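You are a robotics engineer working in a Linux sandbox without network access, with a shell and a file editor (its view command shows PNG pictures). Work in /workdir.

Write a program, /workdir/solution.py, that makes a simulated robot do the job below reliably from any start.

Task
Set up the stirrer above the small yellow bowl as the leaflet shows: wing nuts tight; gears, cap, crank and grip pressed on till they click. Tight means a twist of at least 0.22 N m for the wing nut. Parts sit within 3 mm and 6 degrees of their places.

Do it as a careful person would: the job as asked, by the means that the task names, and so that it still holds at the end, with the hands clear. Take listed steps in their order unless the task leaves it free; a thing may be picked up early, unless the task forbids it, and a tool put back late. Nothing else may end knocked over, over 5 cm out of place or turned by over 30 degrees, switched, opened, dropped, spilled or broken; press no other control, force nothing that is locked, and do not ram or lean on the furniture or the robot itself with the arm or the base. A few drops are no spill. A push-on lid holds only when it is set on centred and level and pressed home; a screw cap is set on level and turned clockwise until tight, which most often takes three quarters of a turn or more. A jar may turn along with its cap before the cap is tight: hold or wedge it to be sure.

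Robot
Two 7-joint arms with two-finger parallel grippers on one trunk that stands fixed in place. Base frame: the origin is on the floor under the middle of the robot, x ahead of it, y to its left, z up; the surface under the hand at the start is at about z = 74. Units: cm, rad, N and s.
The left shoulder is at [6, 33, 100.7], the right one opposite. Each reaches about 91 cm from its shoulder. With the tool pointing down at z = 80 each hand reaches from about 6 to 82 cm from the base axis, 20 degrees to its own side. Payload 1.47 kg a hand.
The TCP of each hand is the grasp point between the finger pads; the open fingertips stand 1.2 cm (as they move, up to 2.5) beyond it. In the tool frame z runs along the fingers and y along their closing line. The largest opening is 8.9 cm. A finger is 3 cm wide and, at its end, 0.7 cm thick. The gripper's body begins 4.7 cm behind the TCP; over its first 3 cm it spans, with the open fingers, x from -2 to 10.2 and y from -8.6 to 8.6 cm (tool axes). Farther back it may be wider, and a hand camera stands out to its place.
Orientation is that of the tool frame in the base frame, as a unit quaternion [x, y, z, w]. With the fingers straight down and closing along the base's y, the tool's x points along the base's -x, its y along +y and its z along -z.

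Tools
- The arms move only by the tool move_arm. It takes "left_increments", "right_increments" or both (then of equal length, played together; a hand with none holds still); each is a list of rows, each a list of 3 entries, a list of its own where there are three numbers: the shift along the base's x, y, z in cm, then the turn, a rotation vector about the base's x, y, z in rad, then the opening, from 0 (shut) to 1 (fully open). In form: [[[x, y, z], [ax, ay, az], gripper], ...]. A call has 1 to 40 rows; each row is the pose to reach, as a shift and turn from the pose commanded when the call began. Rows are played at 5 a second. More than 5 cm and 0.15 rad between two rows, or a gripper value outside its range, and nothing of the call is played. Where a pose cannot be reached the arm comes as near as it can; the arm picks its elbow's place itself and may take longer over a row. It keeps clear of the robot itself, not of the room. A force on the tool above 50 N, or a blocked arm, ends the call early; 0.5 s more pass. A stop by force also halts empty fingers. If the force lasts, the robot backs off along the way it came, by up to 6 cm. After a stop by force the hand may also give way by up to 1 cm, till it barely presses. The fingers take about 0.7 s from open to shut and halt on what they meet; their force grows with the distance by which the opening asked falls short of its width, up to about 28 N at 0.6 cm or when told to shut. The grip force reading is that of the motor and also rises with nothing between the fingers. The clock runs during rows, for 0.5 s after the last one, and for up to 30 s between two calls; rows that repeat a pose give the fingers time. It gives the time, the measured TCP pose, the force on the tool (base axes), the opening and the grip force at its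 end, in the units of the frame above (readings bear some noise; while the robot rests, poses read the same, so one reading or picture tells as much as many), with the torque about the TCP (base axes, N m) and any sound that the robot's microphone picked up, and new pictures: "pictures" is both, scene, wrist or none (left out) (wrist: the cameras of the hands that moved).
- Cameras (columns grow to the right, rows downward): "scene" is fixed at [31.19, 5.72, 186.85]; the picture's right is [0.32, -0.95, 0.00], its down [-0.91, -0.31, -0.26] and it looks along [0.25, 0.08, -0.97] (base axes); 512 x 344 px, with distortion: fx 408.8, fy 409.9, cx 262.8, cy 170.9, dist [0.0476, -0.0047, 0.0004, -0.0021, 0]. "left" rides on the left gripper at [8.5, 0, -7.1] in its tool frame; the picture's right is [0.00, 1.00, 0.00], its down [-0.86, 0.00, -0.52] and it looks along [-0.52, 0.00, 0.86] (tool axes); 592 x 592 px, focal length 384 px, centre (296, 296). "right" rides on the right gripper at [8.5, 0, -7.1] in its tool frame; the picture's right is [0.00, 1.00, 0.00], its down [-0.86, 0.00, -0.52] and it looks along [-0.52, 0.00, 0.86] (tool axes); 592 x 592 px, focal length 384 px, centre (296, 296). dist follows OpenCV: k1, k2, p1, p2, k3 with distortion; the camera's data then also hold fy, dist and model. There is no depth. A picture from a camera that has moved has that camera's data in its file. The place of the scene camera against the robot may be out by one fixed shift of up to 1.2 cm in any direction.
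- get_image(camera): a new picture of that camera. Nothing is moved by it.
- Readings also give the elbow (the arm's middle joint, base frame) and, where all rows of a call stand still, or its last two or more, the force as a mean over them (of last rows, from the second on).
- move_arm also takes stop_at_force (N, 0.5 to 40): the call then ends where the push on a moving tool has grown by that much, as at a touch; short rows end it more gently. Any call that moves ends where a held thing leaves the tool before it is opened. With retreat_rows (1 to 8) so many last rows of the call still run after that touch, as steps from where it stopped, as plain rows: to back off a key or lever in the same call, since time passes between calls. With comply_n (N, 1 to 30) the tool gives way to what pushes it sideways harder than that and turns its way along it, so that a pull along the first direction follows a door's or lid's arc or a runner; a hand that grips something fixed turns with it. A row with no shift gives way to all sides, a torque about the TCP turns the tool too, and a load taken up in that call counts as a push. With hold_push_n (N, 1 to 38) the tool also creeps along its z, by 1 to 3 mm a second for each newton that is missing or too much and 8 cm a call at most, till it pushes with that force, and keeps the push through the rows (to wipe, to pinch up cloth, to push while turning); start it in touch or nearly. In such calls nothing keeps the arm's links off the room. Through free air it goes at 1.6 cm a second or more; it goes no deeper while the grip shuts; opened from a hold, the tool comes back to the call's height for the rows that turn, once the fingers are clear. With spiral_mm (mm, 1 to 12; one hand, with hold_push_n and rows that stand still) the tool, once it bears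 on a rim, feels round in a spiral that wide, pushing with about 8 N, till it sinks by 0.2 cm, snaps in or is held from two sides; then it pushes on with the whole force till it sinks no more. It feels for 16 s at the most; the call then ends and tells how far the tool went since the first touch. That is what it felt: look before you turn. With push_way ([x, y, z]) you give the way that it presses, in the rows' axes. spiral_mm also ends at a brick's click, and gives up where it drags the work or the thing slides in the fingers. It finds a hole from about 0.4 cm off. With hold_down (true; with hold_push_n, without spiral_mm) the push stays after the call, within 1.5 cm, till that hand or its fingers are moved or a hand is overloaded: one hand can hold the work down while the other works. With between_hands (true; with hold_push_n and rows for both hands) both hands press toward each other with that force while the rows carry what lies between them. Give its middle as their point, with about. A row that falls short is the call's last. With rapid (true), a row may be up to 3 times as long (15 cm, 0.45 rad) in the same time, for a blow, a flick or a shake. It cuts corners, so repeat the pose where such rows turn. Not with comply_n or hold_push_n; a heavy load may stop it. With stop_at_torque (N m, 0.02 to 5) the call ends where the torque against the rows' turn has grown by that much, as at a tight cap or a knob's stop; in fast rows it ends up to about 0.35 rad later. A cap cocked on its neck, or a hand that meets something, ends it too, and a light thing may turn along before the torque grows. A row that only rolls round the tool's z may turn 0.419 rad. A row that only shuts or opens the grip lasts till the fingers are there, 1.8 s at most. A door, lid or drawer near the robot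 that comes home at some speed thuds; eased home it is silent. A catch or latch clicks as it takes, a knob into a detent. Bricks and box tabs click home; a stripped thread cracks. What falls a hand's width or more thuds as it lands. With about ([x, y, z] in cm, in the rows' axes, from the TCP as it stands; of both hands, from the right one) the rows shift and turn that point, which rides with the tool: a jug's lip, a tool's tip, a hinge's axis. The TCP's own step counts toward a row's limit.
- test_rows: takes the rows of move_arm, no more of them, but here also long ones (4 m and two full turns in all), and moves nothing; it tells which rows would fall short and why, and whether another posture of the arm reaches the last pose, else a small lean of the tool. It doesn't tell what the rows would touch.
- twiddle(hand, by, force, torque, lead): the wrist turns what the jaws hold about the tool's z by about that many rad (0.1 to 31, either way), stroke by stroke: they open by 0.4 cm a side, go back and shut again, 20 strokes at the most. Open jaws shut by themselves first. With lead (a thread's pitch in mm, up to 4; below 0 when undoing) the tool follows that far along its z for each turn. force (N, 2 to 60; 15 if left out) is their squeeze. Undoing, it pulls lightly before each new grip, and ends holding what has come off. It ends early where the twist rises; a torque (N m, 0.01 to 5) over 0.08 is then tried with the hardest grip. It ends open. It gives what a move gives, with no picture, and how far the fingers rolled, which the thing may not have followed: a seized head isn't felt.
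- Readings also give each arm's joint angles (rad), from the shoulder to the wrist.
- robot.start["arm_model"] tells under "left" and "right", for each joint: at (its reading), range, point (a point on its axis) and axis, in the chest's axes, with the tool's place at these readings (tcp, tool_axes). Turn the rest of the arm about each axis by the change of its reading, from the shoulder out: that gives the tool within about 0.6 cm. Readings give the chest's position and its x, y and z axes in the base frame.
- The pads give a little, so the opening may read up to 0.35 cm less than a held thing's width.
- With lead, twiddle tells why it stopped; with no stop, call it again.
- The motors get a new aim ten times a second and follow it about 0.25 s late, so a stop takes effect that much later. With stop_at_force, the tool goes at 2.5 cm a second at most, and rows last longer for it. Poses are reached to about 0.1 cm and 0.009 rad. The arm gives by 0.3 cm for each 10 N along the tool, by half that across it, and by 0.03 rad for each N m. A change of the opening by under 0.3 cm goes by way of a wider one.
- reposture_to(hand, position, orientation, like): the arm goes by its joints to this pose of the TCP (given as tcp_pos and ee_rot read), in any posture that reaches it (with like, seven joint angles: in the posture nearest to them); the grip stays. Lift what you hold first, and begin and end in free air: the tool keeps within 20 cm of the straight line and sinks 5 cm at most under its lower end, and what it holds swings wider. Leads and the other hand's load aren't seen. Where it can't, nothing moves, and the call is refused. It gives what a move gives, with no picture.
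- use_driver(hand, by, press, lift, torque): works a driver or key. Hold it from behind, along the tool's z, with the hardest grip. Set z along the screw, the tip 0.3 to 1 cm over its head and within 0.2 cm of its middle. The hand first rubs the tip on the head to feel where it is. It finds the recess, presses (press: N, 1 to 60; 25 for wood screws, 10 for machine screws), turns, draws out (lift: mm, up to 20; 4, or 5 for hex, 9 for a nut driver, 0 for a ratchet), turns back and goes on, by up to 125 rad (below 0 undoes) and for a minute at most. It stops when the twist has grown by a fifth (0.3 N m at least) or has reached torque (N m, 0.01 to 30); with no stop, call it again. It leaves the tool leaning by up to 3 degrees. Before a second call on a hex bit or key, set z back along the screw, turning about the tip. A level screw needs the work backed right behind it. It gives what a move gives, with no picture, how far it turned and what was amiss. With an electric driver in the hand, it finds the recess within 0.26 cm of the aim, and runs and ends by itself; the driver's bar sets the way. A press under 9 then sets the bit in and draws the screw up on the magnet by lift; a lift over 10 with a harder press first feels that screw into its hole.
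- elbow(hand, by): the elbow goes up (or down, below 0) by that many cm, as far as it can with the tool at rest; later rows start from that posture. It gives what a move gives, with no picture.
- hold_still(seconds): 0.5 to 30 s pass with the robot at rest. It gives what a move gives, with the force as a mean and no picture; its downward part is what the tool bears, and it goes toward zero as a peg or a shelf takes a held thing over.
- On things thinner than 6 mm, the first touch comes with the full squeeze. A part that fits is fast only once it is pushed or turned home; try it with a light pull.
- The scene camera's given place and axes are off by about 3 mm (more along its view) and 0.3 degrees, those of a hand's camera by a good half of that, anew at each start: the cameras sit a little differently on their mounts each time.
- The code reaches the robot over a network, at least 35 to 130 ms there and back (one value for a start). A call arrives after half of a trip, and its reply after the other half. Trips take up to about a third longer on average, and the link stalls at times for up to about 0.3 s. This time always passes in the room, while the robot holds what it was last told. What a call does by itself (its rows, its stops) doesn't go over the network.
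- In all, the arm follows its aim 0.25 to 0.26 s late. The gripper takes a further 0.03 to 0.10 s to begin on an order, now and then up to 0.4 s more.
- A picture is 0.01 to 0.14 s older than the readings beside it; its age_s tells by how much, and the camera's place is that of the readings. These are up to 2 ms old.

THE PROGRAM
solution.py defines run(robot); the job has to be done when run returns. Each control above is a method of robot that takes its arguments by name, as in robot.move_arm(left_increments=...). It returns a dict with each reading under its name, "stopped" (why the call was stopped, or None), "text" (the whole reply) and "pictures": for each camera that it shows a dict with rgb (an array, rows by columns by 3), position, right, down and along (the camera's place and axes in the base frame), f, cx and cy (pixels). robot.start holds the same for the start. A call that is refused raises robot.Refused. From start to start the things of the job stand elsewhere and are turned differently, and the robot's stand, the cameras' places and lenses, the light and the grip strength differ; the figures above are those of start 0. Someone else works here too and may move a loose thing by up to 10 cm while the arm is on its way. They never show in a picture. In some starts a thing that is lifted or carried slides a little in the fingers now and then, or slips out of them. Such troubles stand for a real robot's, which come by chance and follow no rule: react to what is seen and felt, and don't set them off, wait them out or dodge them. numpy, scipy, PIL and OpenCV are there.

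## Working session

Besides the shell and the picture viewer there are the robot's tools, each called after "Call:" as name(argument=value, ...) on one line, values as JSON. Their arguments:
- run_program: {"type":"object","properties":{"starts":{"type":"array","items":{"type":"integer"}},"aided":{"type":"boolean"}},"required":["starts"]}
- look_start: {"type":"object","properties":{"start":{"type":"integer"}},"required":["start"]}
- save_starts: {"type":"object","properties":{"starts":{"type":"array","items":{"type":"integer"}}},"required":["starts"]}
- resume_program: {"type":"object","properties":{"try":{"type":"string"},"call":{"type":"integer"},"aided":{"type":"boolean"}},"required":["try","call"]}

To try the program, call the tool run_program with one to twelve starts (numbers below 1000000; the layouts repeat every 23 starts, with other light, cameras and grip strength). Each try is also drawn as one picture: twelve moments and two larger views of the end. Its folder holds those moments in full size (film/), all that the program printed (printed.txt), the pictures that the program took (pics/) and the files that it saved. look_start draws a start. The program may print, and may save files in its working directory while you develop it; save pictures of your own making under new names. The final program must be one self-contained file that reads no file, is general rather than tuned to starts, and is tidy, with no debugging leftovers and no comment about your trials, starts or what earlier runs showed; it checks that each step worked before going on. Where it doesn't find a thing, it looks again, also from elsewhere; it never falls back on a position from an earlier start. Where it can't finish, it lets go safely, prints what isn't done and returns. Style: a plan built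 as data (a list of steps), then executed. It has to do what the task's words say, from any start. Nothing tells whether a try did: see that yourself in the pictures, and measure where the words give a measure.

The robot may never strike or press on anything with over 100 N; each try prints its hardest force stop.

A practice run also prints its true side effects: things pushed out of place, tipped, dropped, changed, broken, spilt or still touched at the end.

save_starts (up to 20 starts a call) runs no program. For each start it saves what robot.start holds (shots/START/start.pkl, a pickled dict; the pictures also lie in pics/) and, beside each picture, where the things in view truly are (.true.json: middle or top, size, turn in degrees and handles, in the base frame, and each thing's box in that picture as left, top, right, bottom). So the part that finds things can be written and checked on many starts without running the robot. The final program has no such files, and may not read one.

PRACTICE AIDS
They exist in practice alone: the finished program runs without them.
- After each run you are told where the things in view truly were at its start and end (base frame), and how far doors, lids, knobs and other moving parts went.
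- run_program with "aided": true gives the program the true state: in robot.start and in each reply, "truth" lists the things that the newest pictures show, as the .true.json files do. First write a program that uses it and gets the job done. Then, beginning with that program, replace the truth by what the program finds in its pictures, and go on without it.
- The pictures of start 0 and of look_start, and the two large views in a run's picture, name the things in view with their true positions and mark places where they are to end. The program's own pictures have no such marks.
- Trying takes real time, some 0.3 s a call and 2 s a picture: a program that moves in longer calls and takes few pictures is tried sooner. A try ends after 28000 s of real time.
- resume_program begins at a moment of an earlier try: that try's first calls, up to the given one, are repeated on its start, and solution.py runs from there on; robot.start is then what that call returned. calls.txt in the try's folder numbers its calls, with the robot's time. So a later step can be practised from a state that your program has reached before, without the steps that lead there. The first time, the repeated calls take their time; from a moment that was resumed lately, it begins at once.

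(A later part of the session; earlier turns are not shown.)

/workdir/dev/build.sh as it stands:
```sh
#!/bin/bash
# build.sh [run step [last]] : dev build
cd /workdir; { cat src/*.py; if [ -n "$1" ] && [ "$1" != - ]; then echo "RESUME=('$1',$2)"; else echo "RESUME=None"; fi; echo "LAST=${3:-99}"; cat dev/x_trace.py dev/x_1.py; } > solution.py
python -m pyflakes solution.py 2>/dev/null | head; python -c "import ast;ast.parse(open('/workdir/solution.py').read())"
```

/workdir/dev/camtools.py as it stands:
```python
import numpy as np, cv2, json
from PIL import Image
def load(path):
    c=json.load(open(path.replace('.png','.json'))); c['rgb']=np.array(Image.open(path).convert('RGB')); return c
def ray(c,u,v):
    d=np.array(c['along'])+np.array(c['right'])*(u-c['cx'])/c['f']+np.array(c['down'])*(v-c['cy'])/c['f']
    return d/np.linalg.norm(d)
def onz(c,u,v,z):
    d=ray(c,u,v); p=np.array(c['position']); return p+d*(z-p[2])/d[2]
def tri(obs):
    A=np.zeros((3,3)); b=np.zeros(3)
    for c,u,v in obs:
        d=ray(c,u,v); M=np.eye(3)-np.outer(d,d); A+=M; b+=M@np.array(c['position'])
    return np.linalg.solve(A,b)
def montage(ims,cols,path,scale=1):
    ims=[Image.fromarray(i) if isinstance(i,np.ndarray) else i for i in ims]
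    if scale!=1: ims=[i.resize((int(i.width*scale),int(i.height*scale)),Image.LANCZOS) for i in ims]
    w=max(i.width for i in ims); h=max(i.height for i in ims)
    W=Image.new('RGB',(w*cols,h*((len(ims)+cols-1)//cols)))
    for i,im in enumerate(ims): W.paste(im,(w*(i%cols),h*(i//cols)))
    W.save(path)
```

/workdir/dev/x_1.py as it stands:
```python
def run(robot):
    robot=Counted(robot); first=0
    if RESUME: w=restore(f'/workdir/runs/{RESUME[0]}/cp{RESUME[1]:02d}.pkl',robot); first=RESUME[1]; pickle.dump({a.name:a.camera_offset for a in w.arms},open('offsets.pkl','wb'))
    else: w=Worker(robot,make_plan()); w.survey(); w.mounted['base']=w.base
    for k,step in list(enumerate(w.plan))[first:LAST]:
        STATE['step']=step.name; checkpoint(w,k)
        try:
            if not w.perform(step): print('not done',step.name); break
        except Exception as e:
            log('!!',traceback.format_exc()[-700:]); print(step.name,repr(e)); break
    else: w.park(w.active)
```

```bash
cd /workdir; cat dev/base.py dev/t_plan.py dev/show.py dev/map.py dev/truth.py; ls runs shots
```

```text
import sys,pickle,glob,types
sys.path.insert(0,'/workdir/dev')
for f in sorted(glob.glob('/workdir/src/*.py')): exec(compile(open(f).read(),f,'exec'))
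from camtools import montage
np.set_printoptions(precision=3,suppress=True,linewidth=160)
def fake_arm(name='left'): return types.SimpleNamespace(name=name,width=8.88,camera_error=np.eye(4),tint=(0.2,-0.33),camera_offset=np.zeros(3))
def draw(view,things,scale=3,crop=None,others=()):
    im=cv2.resize(view.rgb.astype(np.uint8),None,fx=scale,fy=scale,interpolation=cv2.INTER_CUBIC)
    allp=[]
    for t in things:
        p,n=outline(t,view,others); uv=(view.project(p)+.5)*scale-.5; allp.append(uv)
        for u,v in uv: cv2.circle(im,(int(round(u)),int(round(v))),0 if scale<3 else 1,(0,255,0),-1)
    if crop:
        a=np.vstack(allp); c=((a.min(0)+a.max(0))/2).astype(int) if len(a) else np.array([296*scale]*2)
        im=cv2.copyMakeBorder(im,crop,crop,crop,crop,0)[c[1]+crop//2:c[1]+crop+crop//2,c[0]+crop//2:c[0]+crop+crop//2]
    return im[::-1,::-1]
def numfit(make,p0,sig,views,arm,cal=True,reaches=(6,6,4,4,3,3,2,2,2,1.5,1.5)):
    """make(p)->things; numeric fit of params and camera."""
    p=np.array(p0,float); sig=np.array(sig,float); n=len(p)
    for reach in reaches:
        T=make(p); Ts=[make(p+1e-2*np.eye(n)[i]) for i in range(n)]
        H=np.diag(np.r_[1/sig**2,[1/.17**2]*3,[1/.003**2]*3]) ; g=np.zeros(n+6)
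        ce=difference(arm.camera_error,np.eye(4)); g[:n]=-(p-p0)/sig**2; g[n:]=-np.diag(H)[n:]*ce
        if not cal: H[n:,n:]+=np.eye(6)*1e14
        tot=[]
        for v in views:
            for k,t in enumerate(T):
                O=T+getattr(v,'others',[]); P,N=outline(t,v,O)
                if len(P)<6: continue
                off,w,_,Jc=edge_equations(P,N,v,reach)
                V=apply(t.pose,np.vstack([s.src for s in t.shape.solids]+t.shape.rims)); uv=v.project(V)
                own=np.concatenate([[i]*len(s) for i,s in enumerate([s.src for s in t.shape.solids]+t.shape.rims)])
                d,idx=cKDTree(V).query(P,k=2); wt=d[:,::-1]/(d.sum(1,keepdims=True)+1e-9)
                J=np.zeros((len(P),n))
                for i in range(n):
                    t2=Ts[i][k]; dv=(v.project(apply(t2.pose,np.vstack([s.src for s in t2.shape.solids]+t2.shape.rims)))-uv)/1e-2
                    J[:,i]=((dv[idx]*wt[...,None]).sum(1)*N).sum(1)
                J=np.c_[J,Jc]; H+=J.T@(J*w[:,None]); g+=J.T@(w*off); tot.append(np.c_[off,w])
        d=np.linalg.solve(H,g); p+=d[:n]; arm.camera_error=moved(arm.camera_error,d[n:])
    tot=np.vstack(tot); print('rms',np.sqrt((tot[:,0]**2*tot[:,1]).sum()/tot[:,1].sum()),'w',tot[:,1].mean(),'cam',difference(arm.camera_error,np.eye(4))*[1,1,1,57.3,57.3,57.3])
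    return p,np.sqrt(np.diag(np.linalg.inv(H)))[:n]
_oi=Solid.__init__
def _ni(self,*g):
    _oi(self,*g); self.src=np.vstack(g)
Solid.__init__=_ni
import os,json,re
@functools.lru_cache(None)
def offsets(path):
    d=os.path.dirname(path)
    if os.path.exists(d+'/offsets.pkl'): return pickle.load(open(d+'/offsets.pkl','rb'))
    st=pickle.load(open('/workdir/shots/%s/start.pkl'%d.split('start')[1],'rb'))
    return {n:Arm(types.SimpleNamespace(start=st),n).camera_offset for n in('left','right')}
def load_views(path):
    arms={}
    out=[]
    for p in pickle.load(open(path,'rb')):
        a=arms.setdefault(p['hand'],fake_arm(p['hand'])); a.camera_offset=p['offset'] if 'offset' in p else offsets(path)[p['hand']]; a.width=p.get('width',8.88)
        v=View(p,a); v.tag=p['tag']; out.append(v)
    return out,arms
def ortho(view,z,x0,x1,y0,y1,s=8,grid=None):
    Xg,Yg=np.meshgrid(np.arange(x1,x0,-1/s),np.arange(y1,y0,-1/s),indexing='ij')
    im=view.sample(view.rgb,view.project(np.stack([Xg,Yg,np.full_like(Xg,z)],-1))).clip(0,255).astype(np.uint8)
    if grid:
        for x in range(int(np.ceil(x0/grid))*grid,int(x1)+1,grid):
            r=int((x1-x)*s); cv2.line(im,(0,r),(8,r),(0,255,0)); cv2.putText(im,str(x),(10,r+4),0,.4,(0,255,0))
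        for y in range(int(np.ceil(y0/grid))*grid,int(y1)+1,grid):
            c=int((y1-y)*s); cv2.line(im,(c,0),(c,8),(0,255,0)); cv2.putText(im,str(y),(c-8,20),0,.4,(0,255,0))
    return im
def survey(i): return load_views(sorted(glob.glob(f'/workdir/runs/0??_start{i}/views.pkl'))[0])
SH={s.name:s for s in (BASE,RACK,STRIP,LEAFLET,BOWL,BRIDGE)+LOOSE}
SH.update({'tips '+n:s.tips for n,s in SH.items() if s.tips}); Arm.trace=Room.trace=lambda *a,**k:None
def shots(run):
    S=pickle.load(open(f'/workdir/runs/{run}/shots.pkl','rb')); arms={}; V={}
    for s in S:
        a=arms.setdefault(s['hand'],fake_arm(s['hand'])); a.width=s['width']; a.camera_error=s['err']; a.tint=s['tint']; a.camera_offset=offsets(f'/workdir/runs/{run}/x')[s['hand']]
        if s['n'] not in V: V[s['n']]=View(dict(s['cam'],rgb=cv2.imread(f'/workdir/runs/{run}/v{s["n"]:03d}.png')[...,::-1]),a)
        s['view']=V[s['n']]; s['thing']=Thing(SH[s['shape']],s['pose'])
    return S,arms
exec(open('/workdir/dev/base.py').read())
import time
OUT=[]
def g(self,goal,*a,opening=None,**k):
    q,ok=self.chain.solve(goal,near=self.joints); self.joints=q[0]; self.pose=goal; self.stopped=None
    if opening: self.width=opening
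    if not ok[0]: OUT.append('!glide')
def sw(self,goal,joints): self.pose,self.joints,self.stopped=goal,joints,None
Arm.glide=g; Arm.swing=sw
def take(w,pick,part):
    a=pick.arm; part.pose=levelled(part)@pick.reach.spin; a.shunned.append(pick.reach.pose)
    w.travel(a,pick.reach.hover,pick.reach.joints); a.width=pick.hold.width; a.shunned.pop()
    a.held,a.grasp=part,pick.grasp; a.glide(raised(pick.reach.pose,7))
    OUT.append(f'[{part.shape.name[:3]}{part.shape.holds.index(pick.hold)}{a.name[0]} {steepness(pick.reach.pose):.1f}c{pick.cost:.1f}')
def put(w,a,place,tag='*'):
    part=a.held; reach=reach_place(a,place,a.width,a.grasp,w.obstacles())
    if not reach: raise Trouble('out of reach')
    w.travel(a,reach.hover,reach.joints); a.held=None; a.glide(raised(reach.pose@shift(z=-2.5),max(place.depth,5)),opening=8.88)
    part.pose=place.pose; OUT.append(f'/{steepness(reach.pose):.1f}c{reach.cost:.1f}{tag}'+(str(place.pose[:2,3].round().astype(int)) if tag else '')+']'); return part
def mount(w,a,step):
    part=put(w,a,w.place_for(step),''); part.carrier=w.mounted[step.carrier]; w.mounted[step.name]=part
Worker.take=take; Worker.put_down=put; Worker.mount=mount
Room.search_table=lambda w,s:None
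def setup(i):
    robot=types.SimpleNamespace(start=pickle.load(open(f'/workdir/shots/{i}/start.pkl','rb')))
    w=Worker(robot,make_plan()); w.things=[Thing(SH[n],p) for n,p in pickle.load(open(f'/workdir/pics/det{i}.pkl','rb'))]
    w.base,w.leaflet=w.things[:2]
    if w.base.pose[1,0]<0: w.base.pose=w.base.pose@turn(Z*np.pi)
    w.chart_table([v for v in survey(i)[0] if v.tag=='s']); w.mounted['base']=w.base; w.active=w.right
    for a in w.arms: a.glide(raised(a.pose,5))
    return w
if __name__=='__main__':
  for i in map(int,sys.argv[1:]):
    w=setup(i); s=f'{i}:'; T0=time.time()
    for step in w.plan:
        t0=time.time(); OUT.clear()
        for _ in range(6):
            try:
                if step is w.plan[0] and w.clear_site(): continue
                w.advance(step)
            except Trouble as e: OUT.append(f'!!{e}'); w.left.held=w.right.held=None; break
            if step.name in w.mounted: break
        if step.name not in w.mounted:
            part=(w.loose(step.shape) or [Thing(step.shape,np.eye(4))])[0]; part.pose=w.place_for(step).pose; OUT.append('!!FAIL')
            part.carrier=w.mounted[step.carrier]; w.mounted[step.name]=part
        o=''.join(OUT); dt=time.time()-t0
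        if '!' in o or '*' in o or dt>8 or max(map(float,re.findall(r'c(\d+\.\d)',o)))>1: s+=f' {o}{dt:.0f}s'
    print(s,f'total {time.time()-T0:.0f}s',flush=True)
"""show.py run scale crop n n n ... : pictures with the fitted outlines"""
exec(open('/workdir/dev/base.py').read())
S,_=shots(sys.argv[1]); sc=float(sys.argv[2]); crop=int(sys.argv[3]); ims=[]
for n in map(int,sys.argv[4:]):
    ss=[s for s in S if s['n']==n]; v=ss[0]['view']; v.arm.camera_error=ss[0]['err']
    im=cv2.resize(v.rgb.astype(np.uint8),None,fx=sc,fy=sc,interpolation=cv2.INTER_CUBIC)
    for s,c in zip(ss,[(0,255,0),(255,0,255),(0,255,255),(255,0,0)]*3):
        for u,w in (v.project(outline(s['thing'],v,[x['thing'] for x in ss if x['shape']!=s['shape']])[0])+.5)*sc-.5: im[int(round(w)),int(round(u))]=c
    if crop:
        c=(v.project(ss[0]['thing'].heart)*sc).astype(int).clip(crop//2,int(592*sc)-crop//2); im=im[c[1]-crop//2:c[1]+crop//2,c[0]-crop//2:c[0]+crop//2].copy()
    cv2.putText(im,f'{n} {ss[0]["tag"]} {ss[0]["shape"]}',(4,14),0,.5,(255,255,0)); ims.append(im)
montage(ims,max(1,min(len(ims),1600//ims[0].shape[1])),'/workdir/pics/a.png',1)
exec(open('/workdir/dev/base.py').read())
from truth import things as truth
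COL={'white beater':(255,255,255),'red beater':(255,60,60),'rack':(160,120,60),'base':(120,120,120),'bowl':(200,200,0),'leaflet':(60,90,60),'crank':(255,0,160),'rim clamp':(60,60,255),'gear':(255,140,0)}
ims=[]
for i in map(int,sys.argv[1:]):
    s=3; im=np.full((95*s,140*s,3),30,np.uint8)
    def uv(p): return np.c_[(85-p[:,1])*s,(100-p[:,0])*s].astype(np.int32)
    for sh in ((6,33),(6,-33)):
        for r in (71,85): cv2.circle(im,tuple(int(v) for v in uv(np.array([sh]))[0]),r*s,(70,70,70))
    for n,p in pickle.load(open(f'/workdir/pics/det{i}.pkl','rb')):
        for so in SH[n].solids+SH[n].wires:
            h=cv2.convexHull(uv(apply(p,so.points)))
            (cv2.polylines(im,[h],True,COL.get(n,(0,200,200))) if n in('leaflet','bowl','base','rack','peg strip') else cv2.fillConvexPoly(im,h,COL.get(n,(0,200,200))))
    cv2.putText(im,str(i),(4,14),0,.5,(255,255,0)); im[:,-1]=im[-1]=255; ims.append(im)
montage(ims,4,'/workdir/pics/a.png',1)
import json,sys,pickle
def things(i):
    out=[]
    for c in ['scene','right','left']:
        d=json.load(open(f'/workdir/shots/{i}/pics/000_{c}.true.json'))
        for t in d['things']:
            if not any(o['name']==t['name'] and o['centre']==t['centre'] for o in out): out.append(t)
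    return out
runs:
003_start0
004_start8
005_start8
006_start8
007_start8
008_start0
008_start1
008_start2
008_start6
009_start10
009_start11
009_start12
009_start13
009_start14
009_start17
009_start21
009_start3
009_start4
009_start5
009_start7
009_start9
010_start2
010_start3
010_start4
010_start7
011_start10
011_start7
012_start10

shots:
0
1
10
11
12
13
14
15
16
17
18
19
2
20
21
22
23
24
25
3
4
5
6
7
8
9
```

View /workdir/start0/pics/000_scene.png

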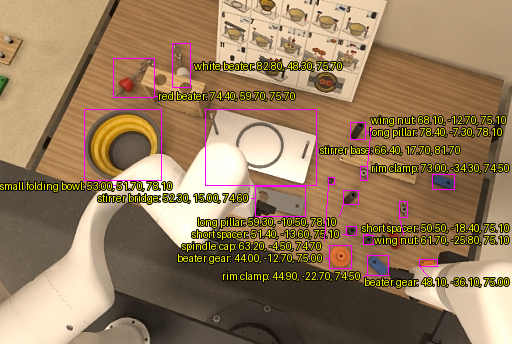

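```bash
cd /workdir; dev/build.sh
```

```text
(no output)
```

Call:
run_program(starts=[4,7,11,3])

```text
start 4: the program ran to its end; ended at 666 s after 396 calls; force stops 0; side effects: st bridge is still touched; picture: runs/013_start4/film.png
truly, at the start (base frame, cm): stirrer base middle [44.0, 10.5, 81.7], turned -90.0 degrees; small folding bowl middle [35.1, 46.8, 78.1], turned 65.0 degrees; stirrer bridge middle [28.9, 15.9, 74.6], turned -97.0 degrees; red beater middle [63.2, 36.1, 75.8], turned -123.0 degrees; long pillar middle [34.7, -45.7, 78.1], turned 46.0 degrees; rim clamp middle [40.6, -18.9, 74.5], turned -126.0 degrees; short spacer middle [56.8, 7.9, 75.1], turned 133.0 degrees; white beater middle [63.2, 25.2, 75.7], turned -38.0 degrees; long pillar middle [36.0, -30.2, 78.1], turned 77.0 degrees; rim clamp middle [52.6, -39.1, 74.5], turned -51.0 degrees; short spacer middle [46.5, -11.4, 75.1], turned 82.0 degrees; wing nut middle [57.0, -21.6, 75.1], turned 21.0 degrees; beater gear middle [31.3, -14.0, 75.0], turned 100.0 degrees; beater gear middle [31.2, -23.0, 75.0], turned 170.0 degrees; spindle cap middle [67.0, -19.2, 74.7], turned -141.0 degrees; stirrer crank middle [41.8, -27.6, 75.6], turned 138.0 degrees
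truly, at the end (base frame, cm): stirrer base middle [43.6, 10.4, 81.7], turned -90.0 degrees; small folding bowl middle [43.7, 10.2, 79.5], turned 32.0 degrees; stirrer bridge middle [40.9, 10.3, 96.5], turned 0.0 degrees; red beater middle [63.2, 36.1, 75.8], turned -123.0 degrees; long pillar middle [43.7, -2.4, 79.5], turned 154.0 degrees; rim clamp middle [43.6, 22.0, 84.0], turned -91.0 degrees; short spacer middle [43.7, -2.4, 85.6], turned 123.0 degrees; long pillar middle [43.7, 23.2, 79.5], turned 101.0 degrees; rim clamp middle [43.7, -1.1, 84.0], turned 87.0 degrees; short spacer middle [43.6, 23.3, 85.6], turned 78.0 degrees; wing nut middle [28.0, -5.1, 75.1], turned 1.0 degrees; wing nut middle [57.0, -21.6, 75.1], turned 21.0 degrees; beater gear middle [31.3, -14.0, 75.0], turned 100.0 degrees; beater gear middle [31.2, -23.0, 75.0], turned 170.0 degrees; spindle cap middle [67.0, -19.2, 74.7], turned -141.0 degrees; stirrer crank middle [41.8, -27.6, 75.6], turned 138.0 degrees
right pillar: the fingers missed the pillar
right pillar: the pillar is not where it was
right pillar: the pillar is not where it was
right pillar: the pillar is not where it was
right pillar: the pillar is not where it was
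bridge: the base is not in sight
bridge: the bridge slipped out
bridge: the base is not in sight
bridge: the bridge slipped out
bridge: the base is not in sight
bridge: the base is not in sight
bridge: the bridge slipped out
bridge: the base is not in sight
bridge: the base is not in sight
bridge: the base is not in sight
not done bridge

start 7: the program ran to its end; ended at 643 s after 409 calls; force stops 0; side effects: st bridge is still touched; picture: runs/013_start7/film.png
truly, at the start (base frame, cm): stirrer base middle [49.5, 15.7, 81.7], turned -87.0 degrees; small folding bowl middle [39.9, 48.5, 78.1], turned -1.0 degrees; stirrer bridge middle [33.2, 14.3, 74.6], turned -103.0 degrees; red beater middle [59.8, 58.6, 75.7], turned -59.0 degrees; long pillar middle [64.1, 12.1, 78.1], turned 70.0 degrees; rim clamp middle [62.4, 28.3, 74.5], turned -28.0 degrees; short spacer middle [65.5, -13.9, 75.1], turned -37.0 degrees; white beater middle [64.0, 44.4, 75.7], turned 33.0 degrees; long pillar middle [62.1, 0.4, 78.1], turned 85.0 degrees; rim clamp middle [33.3, -33.6, 74.5], turned 168.0 degrees; short spacer middle [44.1, -5.3, 75.1], turned 130.0 degrees; wing nut middle [64.7, -4.0, 75.1], turned 1.0 degrees; wing nut middle [44.4, -15.1, 75.1], turned -63.0 degrees; beater gear middle [41.1, -24.0, 75.0], turned 18.0 degrees; beater gear middle [31.9, -19.0, 75.0], turned -4.0 degrees; spindle cap middle [36.0, -12.6, 74.7], turned 120.0 degrees
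truly, at the end (base frame, cm): stirrer base middle [49.5, 15.7, 81.7], turned -86.0 degrees; small folding bowl middle [49.8, 15.7, 79.5], turned -40.0 degrees; stirrer bridge middle [48.2, 14.9, 93.7], turned 30.0 degrees; red beater middle [59.8, 58.6, 75.7], turned -59.0 degrees; long pillar middle [48.8, 28.4, 79.5], turned -8.0 degrees; rim clamp middle [48.8, 27.2, 84.0], turned -87.0 degrees; short spacer middle [50.3, 2.8, 85.6], turned -14.0 degrees; white beater middle [64.0, 44.4, 75.7], turned 33.0 degrees; rim clamp middle [50.2, 4.1, 84.0], turned 94.0 degrees; short spacer middle [48.7, 28.5, 85.6], turned 168.0 degrees; wing nut middle [64.7, -4.0, 75.1], turned 1.0 degrees; wing nut middle [44.4, -15.1, 75.1], turned -63.0 degrees; beater gear middle [41.1, -24.0, 75.0], turned 18.0 degrees; beater gear middle [31.9, -19.0, 75.0], turned -4.0 degrees; spindle cap middle [36.0, -12.6, 74.7], turned 120.0 degrees; stirrer crank middle [51.0, -27.3, 75.6], turned 75.0 degrees
bridge: the bridge slipped out
bridge: the base is not in sight
bridge: the base is not in sight
bridge: the bridge slipped out
bridge: the base is not in sight
bridge: the base is not in sight
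bridge: the base is not in sight
bridge: the base is not in sight
bridge: the bridge slipped out
bridge: the base is not in sight
not done bridge

start 11: the program ran to its end; ended at 623 s after 333 calls; force stops 1, the hardest at 50 N; side effects: none; picture: runs/013_start11/film.png
truly, at the start (base frame, cm): stirrer base middle [50.0, 15.0, 81.7], turned -90.0 degrees; small folding bowl middle [39.4, 50.0, 78.1], turned 109.0 degrees; stirrer bridge middle [34.6, 16.5, 74.6], turned -90.0 degrees; red beater middle [65.5, 38.2, 75.8], turned -44.0 degrees; long pillar middle [45.4, -14.8, 78.1], turned 150.0 degrees; rim clamp middle [28.5, 3.1, 74.5], turned 88.0 degrees; short spacer middle [40.1, 12.6, 75.1], turned -5.0 degrees; white beater middle [67.0, 42.7, 75.6], turned 139.0 degrees; long pillar middle [43.5, -21.1, 78.1], turned 17.0 degrees; rim clamp middle [45.6, -37.9, 74.5], turned -168.0 degrees; short spacer middle [64.8, -3.5, 75.1], turned 169.0 degrees; wing nut middle [33.6, -23.7, 75.1], turned 179.0 degrees; wing nut middle [45.8, -4.9, 75.1], turned -83.0 degrees; beater gear middle [35.7, -8.2, 75.0], turned -18.0 degrees; beater gear middle [45.5, -30.2, 75.0], turned -124.0 degrees; spindle cap middle [65.6, -22.7, 74.7], turned 3.0 degrees
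truly, at the end (base frame, cm): stirrer base middle [50.1, 14.6, 81.7], turned -90.0 degrees; small folding bowl middle [43.6, 15.7, 80.2], turned 84.0 degrees; stirrer bridge middle [34.6, 16.5, 74.6], turned -90.0 degrees; short spacer middle [40.1, 12.7, 75.1], turned -6.0 degrees; long pillar middle [50.1, 1.8, 79.5], turned 65.0 degrees; rim clamp middle [50.3, 3.1, 84.0], turned 81.0 degrees; wing nut middle [33.6, -23.7, 75.1], turned 179.0 degrees; wing nut middle [45.8, -4.9, 75.1], turned -83.0 degrees; beater gear middle [35.7, -8.2, 75.0], turned -18.0 degrees; beater gear middle [45.5, -30.2, 75.0], turned -124.0 degrees; stirrer crank middle [42.4, -9.7, 75.6], turned -177.0 degrees
bowl: the left arm was stopped: stopped (left hand): the force on the tool passed its limit at 50 N (the readings are from after the stop); the commanded pose is now the measured one
bowl: the bowl does not go on
bowl: the base is not in sight
bowl: the bowl is not where it was
left pillar: the pillar slipped out
right pillar: the pillar slipped out
right spacer: the fingers missed the spacer
right spacer: no spacer is in sight
right spacer: there is no way to take the spacer
right spacer: there is no way to take the spacer
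right spacer: there is no way to take the spacer
right spacer: there is no way to take the spacer
right spacer: there is no way to take the spacer
right spacer: there is no way to take the spacer
right spacer: there is no way to take the spacer
right spacer: there is no way to take the spacer
not done right spacer

start 3: the program ran to its end; ended at 80 s after 51 calls; force stops 0; side effects: st drive is still touched; picture: runs/013_start3/film.png
truly, at the start (base frame, cm): stirrer base middle [50.0, 20.0, 81.7], turned -90.0 degrees; small folding bowl middle [41.2, 58.4, 78.1], turned -134.0 degrees; stirrer bridge middle [31.1, 24.2, 74.6], turned -87.0 degrees; red beater middle [51.6, 41.0, 75.7], turned -1.0 degrees; long pillar middle [63.5, -14.6, 78.1], turned 56.0 degrees; rim clamp middle [46.9, -27.9, 74.5], turned 123.0 degrees; short spacer middle [62.8, 24.1, 75.1], turned 120.0 degrees; white beater middle [62.6, 50.9, 75.7], turned 16.0 degrees; long pillar middle [45.2, -18.1, 78.1], turned -128.0 degrees; rim clamp middle [64.7, -2.0, 74.5], turned 82.0 degrees; short spacer middle [36.5, -21.9, 75.1], turned 87.0 degrees; wing nut middle [49.0, -12.4, 75.1], turned 43.0 degrees; wing nut middle [43.2, -4.2, 75.1], turned -53.0 degrees; beater gear middle [32.2, -4.9, 75.0], turned -141.0 degrees; beater gear middle [35.0, -14.6, 75.0], turned 42.0 degrees; spindle cap middle [38.2, -30.2, 74.7], turned 51.0 degrees
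truly, at the end (base frame, cm): stirrer base middle [50.0, 20.0, 81.7], turned -90.0 degrees; small folding bowl middle [41.2, 58.4, 78.1], turned -134.0 degrees; stirrer bridge middle [31.1, 24.2, 74.6], turned -87.0 degrees; red beater middle [51.8, 40.9, 95.2], turned -1.0 degrees; long pillar middle [63.5, -14.6, 78.1], turned 56.0 degrees; rim clamp middle [46.9, -27.9, 74.5], turned 123.0 degrees; white beater middle [62.6, 50.9, 75.7], turned 16.0 degrees; short spacer middle [36.5, -21.9, 75.1], turned 87.0 degrees; wing nut middle [49.0, -12.4, 75.1], turned 43.0 degrees; wing nut middle [43.2, -4.2, 75.1], turned -53.0 degrees; beater gear middle [32.2, -4.9, 75.0], turned -141.0 degrees; beater gear middle [35.0, -14.6, 75.0], turned 42.0 degrees; spindle cap middle [38.2, -30.2, 74.7], turned 51.0 degrees; crank grip middle [49.5, -6.7, 75.4], turned -3.0 degrees; leaflet middle [79.5, 18.1, 87.3], turned -88.0 degrees
bowl: the left arm cannot go there: it found no way there; nothing moved
bowl: the left arm cannot go there: it found no way there; nothing moved
bowl: the left arm cannot go there: it found no way there; nothing moved
bowl: the left arm cannot go there: it found no way there; nothing moved
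bowl: the left arm cannot go there: it found no way there; nothing moved
bowl: the left arm cannot go there: it found no way there; nothing moved
bowl: the left arm cannot go there: it found no way there; nothing moved
bowl: the left arm cannot go there: it found no way there; nothing moved
bowl: the left arm cannot go there: it found no way there; nothing moved
bowl: the left arm cannot go there: it found no way there; nothing moved
not done bowl
```

```bash
cd /workdir; cut -c1-200 runs/013_start4/log.txt | head -150
```

```text
   32 survey 21 ['[-0.05 0.15 -0.18][-0.1 0.2 0.0]', '[0.14 0.10 0.17][0.0 -0.0 0.1]']
   32 == cp00 call 22 bowl
   32    route 0.8 bowl left direct=True hold 1 cost 0.40 steep 0.31 open 3.3 at [35.1 46.8 74.0]
   55    hover bowl d[0.06 -0.03 -0.00][0.1 0.2 0.0] edge 0.67 #1
   62    closed bowl w 1.29 F[0.4 -0.5 0.5] T[-0.13 -0.03 0.06] j7 -0.45
   62    anchor bowl d[-0.09 -0.09 0.06][0.3 0.1 0.0] edge 0.78 #2
   70    held bowl d[-0.10 0.32 -0.31][2.3 0.1 -0.0] edge 0.76 #3
   70    standing 0.56 bowl w 1.29 F[0.1 -0.4 -1.3] T[0.21 0.03 -0.03] j7 0.20
   70    carrier tips d[0.00 -0.00 -0.00][-0.0 0.0 0.0] edge 0.54 #3
   71    above bowl d[0.01 0.04 0.00][-0.1 -0.2 -0.0] w 1.29 F[0.1 0.4 -2.9] T[0.13 0.06 0.01] j7 0.05
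   73       ~ row 5 : force | 
   73    sunk bowl d[-0.03 0.04 1.46][-0.1 -0.2 -0.0] w 1.29 F[0.0 0.1 -2.3] T[0.17 0.03 0.01] j7 0.04
   74       ~ row 3 : force | 
   74    sunk bowl d[-0.03 0.07 1.41][0.0 -0.3 -0.0] w 1.29 F[-0.9 0.1 0.5] T[0.27 -0.08 0.03] j7 0.04
   77       ~ row 3 : it sank and bears again, or is held from two sides | the left tool went since the first touch: [-0.24, 0.06, -1.48]
   77    spiral bowl d[-0.08 -0.07 0.11][-1.3 -0.2 0.8] w 1.29 F[-1.8 -0.1 2.9] T[0.08 0.00 -0.03] j7 -0.04
   81    mounted bowl d[-0.08 -0.13 -0.01][-0.0 -0.1 -0.0] edge 0.67 #4
   81    carrier tips d[0.01 0.01 -0.00][-0.0 0.0 0.0] edge 0.48 #4
   81 == cp01 call 43 left pillar
   81    route 0.4 pillar right direct=True hold 0 cost 0.12 steep 0.20 open 4.2 at [36.0 -30.2 74.0]
   88    hover pillar d[0.01 -0.04 -0.00][-0.0 0.0 -0.0] edge 0.73 col 0.65 #5
   94    closed pillar w 2.08 F[-0.0 -0.2 -0.0] T[-0.01 0.00 -0.01] j7 -1.24
   94    anchor pillar d[-0.01 0.01 0.00][0.3 0.4 -0.0] edge 0.78 col 0.85 #6
   99    held pillar d[-0.04 -0.01 -0.03][0.1 0.1 -0.0] edge 0.83 col 0.90 #7
   99    standing 0.38 pillar w 2.08 F[-0.4 -0.3 -0.9] T[-0.01 0.00 0.02] j7 -0.35
   99    carrier tips d[0.00 -0.02 0.00][0.0 0.0 -0.0] edge 0.41 #7
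  101    above pillar d[0.06 0.05 -0.02][0.2 -0.2 -0.2] w 2.08 F[0.1 0.6 0.5] T[-0.02 0.00 0.00] j7 -0.36
  105       ~ row 14 : force | 
  105    sunk pillar d[0.06 0.14 12.46][0.2 -0.2 -0.2] w 2.08 F[-0.5 -0.5 -1.0] T[-0.01 -0.02 0.04] j7 -0.36
  111    sunk pillar d[0.02 0.06 0.91][0.1 0.0 -0.2] w 2.08 F[0.4 0.0 -0.7] T[0.05 -0.03 0.02] j7 -0.37
  115    mounted pillar d[0.02 -0.04 -0.02][0.0 0.0 0.0] edge 0.66 col 0.70 #8
  115    carrier tips d[-0.03 -0.00 0.00][0.0 -0.0 -0.0] edge 0.51 #8
  115 == cp02 call 63 right pillar
  115    route 1.6 pillar left direct=True hold 1 cost 0.84 steep 0.77 open 4.2 at [55.5 70.7 75.1]
  122    hover pillar d[0.41 0.40 -0.00][-0.0 -0.0 -0.5] edge 0.36 col 0.53 #9
  127    closed pillar w 0.01 F[-0.0 -0.1 -0.2] T[-0.01 0.00 0.00] j7 -2.09
  137 search 20 
  137 !! the fingers missed the pillar
  137    route 1.6 pillar left direct=True hold 1 cost 0.80 steep 0.77 open 4.2 at [58.3 71.6 75.1]
  141    hover pillar d[0.10 -0.15 -0.00][-0.0 -0.0 -1.4] edge 0.24 col 0.01 #10
  146 search 20 
  146 !! the pillar is not where it was
  146    route 1.7 pillar left direct=True hold 1 cost 0.53 steep 0.57 open 4.2 at [61.5 72.0 75.1]
  150    hover pillar d[-0.00 -0.25 0.00][-0.0 -0.0 -1.0] edge 0.25 col 0.03 #11
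  154 search 20 
  154 !! the pillar is not where it was
  164 search 20 
  170 search 20 
  179 search 20 
  179    route 1.6 pillar right direct=True hold 1 cost 0.84 steep 0.77 open 4.2 at [53.5 -50.7 75.1]
  185    hover pillar d[0.48 -0.37 0.00][-0.0 -0.0 -3.1] edge 0.05 col 0.04 #12
  192 search 20 
  192 !! the pillar is not where it was
  198 search 20 
  198    route 1.6 pillar right direct=True hold 1 cost 0.84 steep 0.77 open 4.2 at [18.8 -39.9 75.1]
  203    hover pillar d[-0.33 -0.27 -0.00][0.0 -0.0 0.2] edge 0.25 col 0.05 #13
  208 search 20 
  208 !! the pillar is not where it was
  208    route 0.1 pillar right direct=True hold 0 cost 0.03 steep 0.00 open 4.2 at [34.7 -45.8 74.0]
  210    hover pillar d[0.01 0.03 -0.00][-0.0 0.0 0.0] edge 0.80 col 0.89 #14
  216    closed pillar w 2.12 F[-0.1 -0.1 0.1] T[0.01 0.00 0.01] j7 0.03
  216    anchor pillar d[-0.03 -0.00 -0.00][0.1 -0.1 -0.0] edge 0.82 col 0.94 #15
  221    held pillar d[-0.01 -0.07 -0.05][-0.0 0.2 0.0] edge 0.85 col 0.92 #16
  221    standing 0.36 pillar w 2.12 F[-0.8 0.0 -0.9] T[0.02 -0.01 0.04] j7 -0.88
  221    carrier tips d[-0.01 0.01 -0.00][-0.0 -0.0 -0.0] edge 0.40 #16
  224    above pillar d[-0.04 0.02 -0.01][0.2 -0.0 -0.3] w 2.12 F[0.4 -0.8 0.5] T[0.04 -0.03 0.02] j7 -0.87
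  232    sunk pillar d[-0.00 -0.03 0.92][0.2 -0.0 -0.1] w 2.12 F[-0.3 -0.8 -0.7] T[-0.03 -0.01 -0.03] j7 -0.88
  236    mounted pillar d[-0.01 -0.06 -0.01][0.0 -0.0 -0.0] edge 0.74 col 0.85 #17
  236    carrier tips d[0.00 -0.00 0.00][0.0 -0.0 -0.0] edge 0.39 #17
  236 == cp03 call 133 left rim clamp
  236    route 0.3 rim clamp left direct=True hold 0 cost 0.16 steep 0.00 open 4.6 at [41.4 -17.8 74.0]
  244    hover rim clamp d[-0.00 0.00 -0.00][0.0 -0.0 -0.1] edge 0.84 col 0.91 #18
  250    closed rim clamp w 2.63 F[0.0 0.1 0.0] T[0.01 0.00 0.02] j7 1.93
  250    anchor rim clamp d[0.00 -0.06 -0.00][0.2 -0.1 1.1] edge 0.80 col 0.97 #19
  256    held rim clamp d[0.02 -0.06 -0.09][-0.1 -0.0 -0.0] edge 0.81 col 0.95 #20
  256    standing 0.43 rim clamp w 2.63 F[0.4 0.4 0.4] T[0.02 -0.01 -0.03] j7 1.81
  256    carrier tips d[0.05 0.00 -0.00][-0.0 0.0 0.0] edge 0.47 #20
  258    above rim clamp d[-0.00 0.02 0.11][0.1 0.0 -0.0] w 2.60 F[-0.2 0.5 -0.3] T[-0.01 0.01 0.00] j7 1.80
  262       ~ row 15 : force | 
  262    sunk rim clamp d[0.07 -0.04 4.38][0.1 0.0 -0.0] w 2.60 F[0.1 -0.3 0.7] T[0.02 0.00 0.01] j7 1.80
  263       ~ row 2 : force | 
  263    sunk rim clamp d[0.07 -0.03 4.35][0.1 0.0 -0.0] w 2.60 F[-0.9 -0.1 -0.1] T[-0.02 -0.01 0.03] j7 1.80
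  283       ~  | the left tool went since the first touch: [-0.71, 0.2, 0.03]
  283    spiral rim clamp d[-0.57 0.13 -0.03][-1.3 -1.2 -0.9] w 2.60 F[-0.2 0.2 6.4] T[-0.15 -0.08 -0.01] j7 1.76
  287    mounted rim clamp d[0.00 0.10 -0.02][-0.0 0.0 -2.1] edge 0.19 col 0.52 #21
  287    carrier tips d[-0.01 -0.01 0.00][0.0 -0.0 -0.0] edge 0.14 #21
  287 == cp04 call 155 right rim clamp
  287    route 0.1 rim clamp right direct=True hold 1 cost 0.06 steep 0.00 open 4.6 at [51.7 -38.1 74.0]
  292    hover rim clamp d[-0.03 0.04 -0.00][0.0 0.0 0.6] edge 0.80 col 0.92 #22
  297    closed rim clamp w 2.59 F[0.0 0.2 0.1] T[0.01 -0.01 0.02] j7 0.77
  297    anchor rim clamp d[-0.02 -0.02 -0.00][-0.0 -0.0 0.3] edge 0.65 col 0.97 #23
  302    held rim clamp d[-0.02 -0.13 -0.23][-0.1 0.1 -0.1] edge 0.70 col 0.94 #24
  302    standing 0.20 rim clamp w 2.59 F[-1.2 -0.3 0.0] T[0.02 -0.05 -0.01] j7 -0.86
  302    carrier tips d[0.00 0.00 0.00][0.0 0.0 0.0] edge 0.00 #24
  304    above rim clamp d[0.02 0.03 -0.01][-0.2 -0.1 0.3] w 2.59 F[0.6 -0.3 -0.4] T[0.01 0.01 -0.01] j7 -0.86
  308       ~ row 14 : force | 
  308    sunk rim clamp d[0.04 0.02 4.37][-0.2 -0.1 0.3] w 2.59 F[-1.1 -0.6 0.3] T[0.01 -0.01 0.02] j7 -0.85
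  309       ~ row 2 : force | 
  309    sunk rim clamp d[0.04 0.02 4.33][-0.2 -0.1 0.3] w 2.59 F[-0.6 -0.2 -0.5] T[-0.03 -0.02 -0.03] j7 -0.85
  329       ~  | the right tool went since the first touch: [-0.41, -0.06, -0.05]
  329    spiral rim clamp d[-0.34 -0.06 -0.05][-0.3 -1.1 -1.7] w 2.59 F[0.1 -0.2 6.5] T[-0.27 -0.18 -0.04] j7 -0.79
  333    mounted rim clamp d[-0.35 -0.03 -0.04][-0.0 -0.0 -1.8] edge 0.79 col 0.86 #25
  333    carrier tips d[-0.05 -0.02 0.00][0.0 -0.0 -0.0] edge 0.08 #25
  333 == cp05 call 174 left spacer
  333    route 0.1 spacer left direct=True hold 0 cost 0.09 steep 0.00 open 4.2 at [46.5 -11.4 74.0]
  343    hover spacer d[-0.03 0.02 0.00][-0.0 -0.0 -0.0] edge 0.82 col 0.88 #26
  348    closed spacer w 2.23 F[0.4 0.0 -0.1] T[-0.06 -0.02 -0.02] j7 0.66
  348    anchor spacer d[-0.01 -0.02 0.01][-0.0 -0.0 -0.0] edge 0.76 col 0.83 #27
  354    held spacer d[0.08 -0.02 0.04][0.1 0.3 -0.0] edge 0.84 col 0.90 #28
  354    standing 0.16 spacer w 2.23 F[0.8 0.2 -0.1] T[0.01 0.02 -0.03] j7 -0.02
  354    carrier tips d[0.01 -0.08 -0.00][0.0 0.0 -0.0] edge 0.27 #28
  356    above spacer d[-0.03 0.03 0.01][0.4 -0.2 0.0] w 2.23 F[1.2 0.6 0.4] T[0.01 0.03 0.01] j7 -0.01
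  358       ~ row 6 : force | 
  358    sunk spacer d[-0.03 0.06 4.79][0.4 -0.2 0.0] w 2.23 F[0.4 0.2 0.6] T[0.00 0.04 0.04] j7 -0.01
  359       ~ row 4 : force | 
  359    sunk spacer d[-0.01 0.05 4.79][0.4 -0.2 0.0] w 2.23 F[0.0 0.5 -0.3] T[0.00 -0.02 -0.01] j7 -0.01
  370       ~ row 3 : it sank and bears again, or is held from two sides | the left tool went since the first touch: [-0.57, 0.13, -4.84]
  370    spiral spacer d[-0.51 0.13 -0.04][-0.2 -0.3 0.1] w 2.23 F[-0.2 -0.2 5.3] T[0.00 -0.01 0.02] j7 -0.02
  373    mounted spacer d[-0.34 0.10 0.15][0.0 -0.0 -0.0] edge 0.61 col 0.71 #29
  373    carrier tips d[0.04 -0.03 -0.00][0.0 0.0 0.0] edge 0.30 #29
  373 == cp06 call 196 right spacer
  373    route 0.3 spacer left direct=True hold 0 cost 0.23 steep 0.20 open 4.2 at [56.8 7.9 74.0]
  378    hover spacer d[-0.03 -0.00 0.00][-0.0 -0.0 0.0] edge 0.82 col 0.88 #30
  383    closed spacer w 2.16 F[0.0 0.0 0.1] T[0.03 0.01 0.04] j7 -0.13
  383    anchor spacer d[-0.01 0.03 0.01][-0.0 -0.0 0.0] edge 0.77 col 0.89 #31
  388    held spacer d[0.02 -0.13 0.02][0.0 0.1 0.0] edge 0.79 col 0.91 #32
  388    standing 0.15 spacer w 2.16 F[0.3 1.2 0.6] T[-0.01 -0.03 0.00] j7 -0.03
  388    carrier tips d[-0.06 -0.03 0.00][0.0 -0.0 -0.0] edge 0.18 #32
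  390    above spacer d[-0.02 -0.01 0.04][-0.0 -0.1 -0.0] w 2.16 F[0.4 -0.4 0.4] T[0.00 0.01 0.02] j7 -0.03
  392       ~ row 6 : force | 
  392    sunk spacer d[0.06 -0.05 4.83][-0.0 -0.1 -0.0] w 2.16 F[0.3 -0.3 0.4] T[-0.01 0.03 -0.02] j7 -0.03
  394       ~ row 3 : force | 
  394    sunk spacer d[0.06 -0.06 4.83][-0.0 -0.1 -0.0] w 2.16 F[-0.4 0.1 0.2] T[-0.01 -0.01 0.03] j7 -0.03
  404       ~ row 3 : it sank and bears again, or is held from two sides | the left tool went since the first touch: [-0.28, 0.26, -4.83]
  404    spiral spacer d[-0.21 0.15 -0.01][-0.3 0.3 0.2] w 2.16 F[-0.2 -0.1 5.1] T[0.00 0.01 0.02] j7 -0.03
  408    mounted spacer d[-0.16 0.07 0.09][-0.0 -0.0 -0.0] edge 0.74 col 0.90 #33
  408    carrier tips d[-0.00 -0.01 -0.00][0.0 0.0 -0.0] edge 0.25 #33
  408 == cp07 call 217 bridge
  408    route 0.6 bridge right direct=True hold 2 cost 0.51 steep 0.00 open 6.6 at [28.9 15.9 74.0]
  418    hover bridge d[0.03 -0.01 -0.01][0.1 0.0 0.0] edge 0.71 #34
  424    closed bridge w 5.17 F[0.1 0.0 0.5] T[0.21 0.02 -0.02] j7 -0.28
  424    anchor bridge d[0.02 -0.00 -0.02][0.1 0.1 0.0] edge 0.59 #35
  428    held bridge d[0.07 -0.04 -0.32][2.8 0.0 0.0] edge 0.59 #36
  428    standing 0.01 bridge w 5.17 F[-0.6 1.0 -1.7] T[0.05 -0.01 0.00] j7 -0.67
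  437 search 21 
  437 !! the base is not in sight
  445       ~ stopped : the held thing left the tool | stopped (right hand): the held thing left the tool; the commanded pose is now the measured one
  445 !! the bridge slipped out
  451 search 20 
  451    route 0.2 bridge right direct=True hold 0 cost 0.09 steep 0.00 open 7.2 at [44.9 -41.4 74.0]
```

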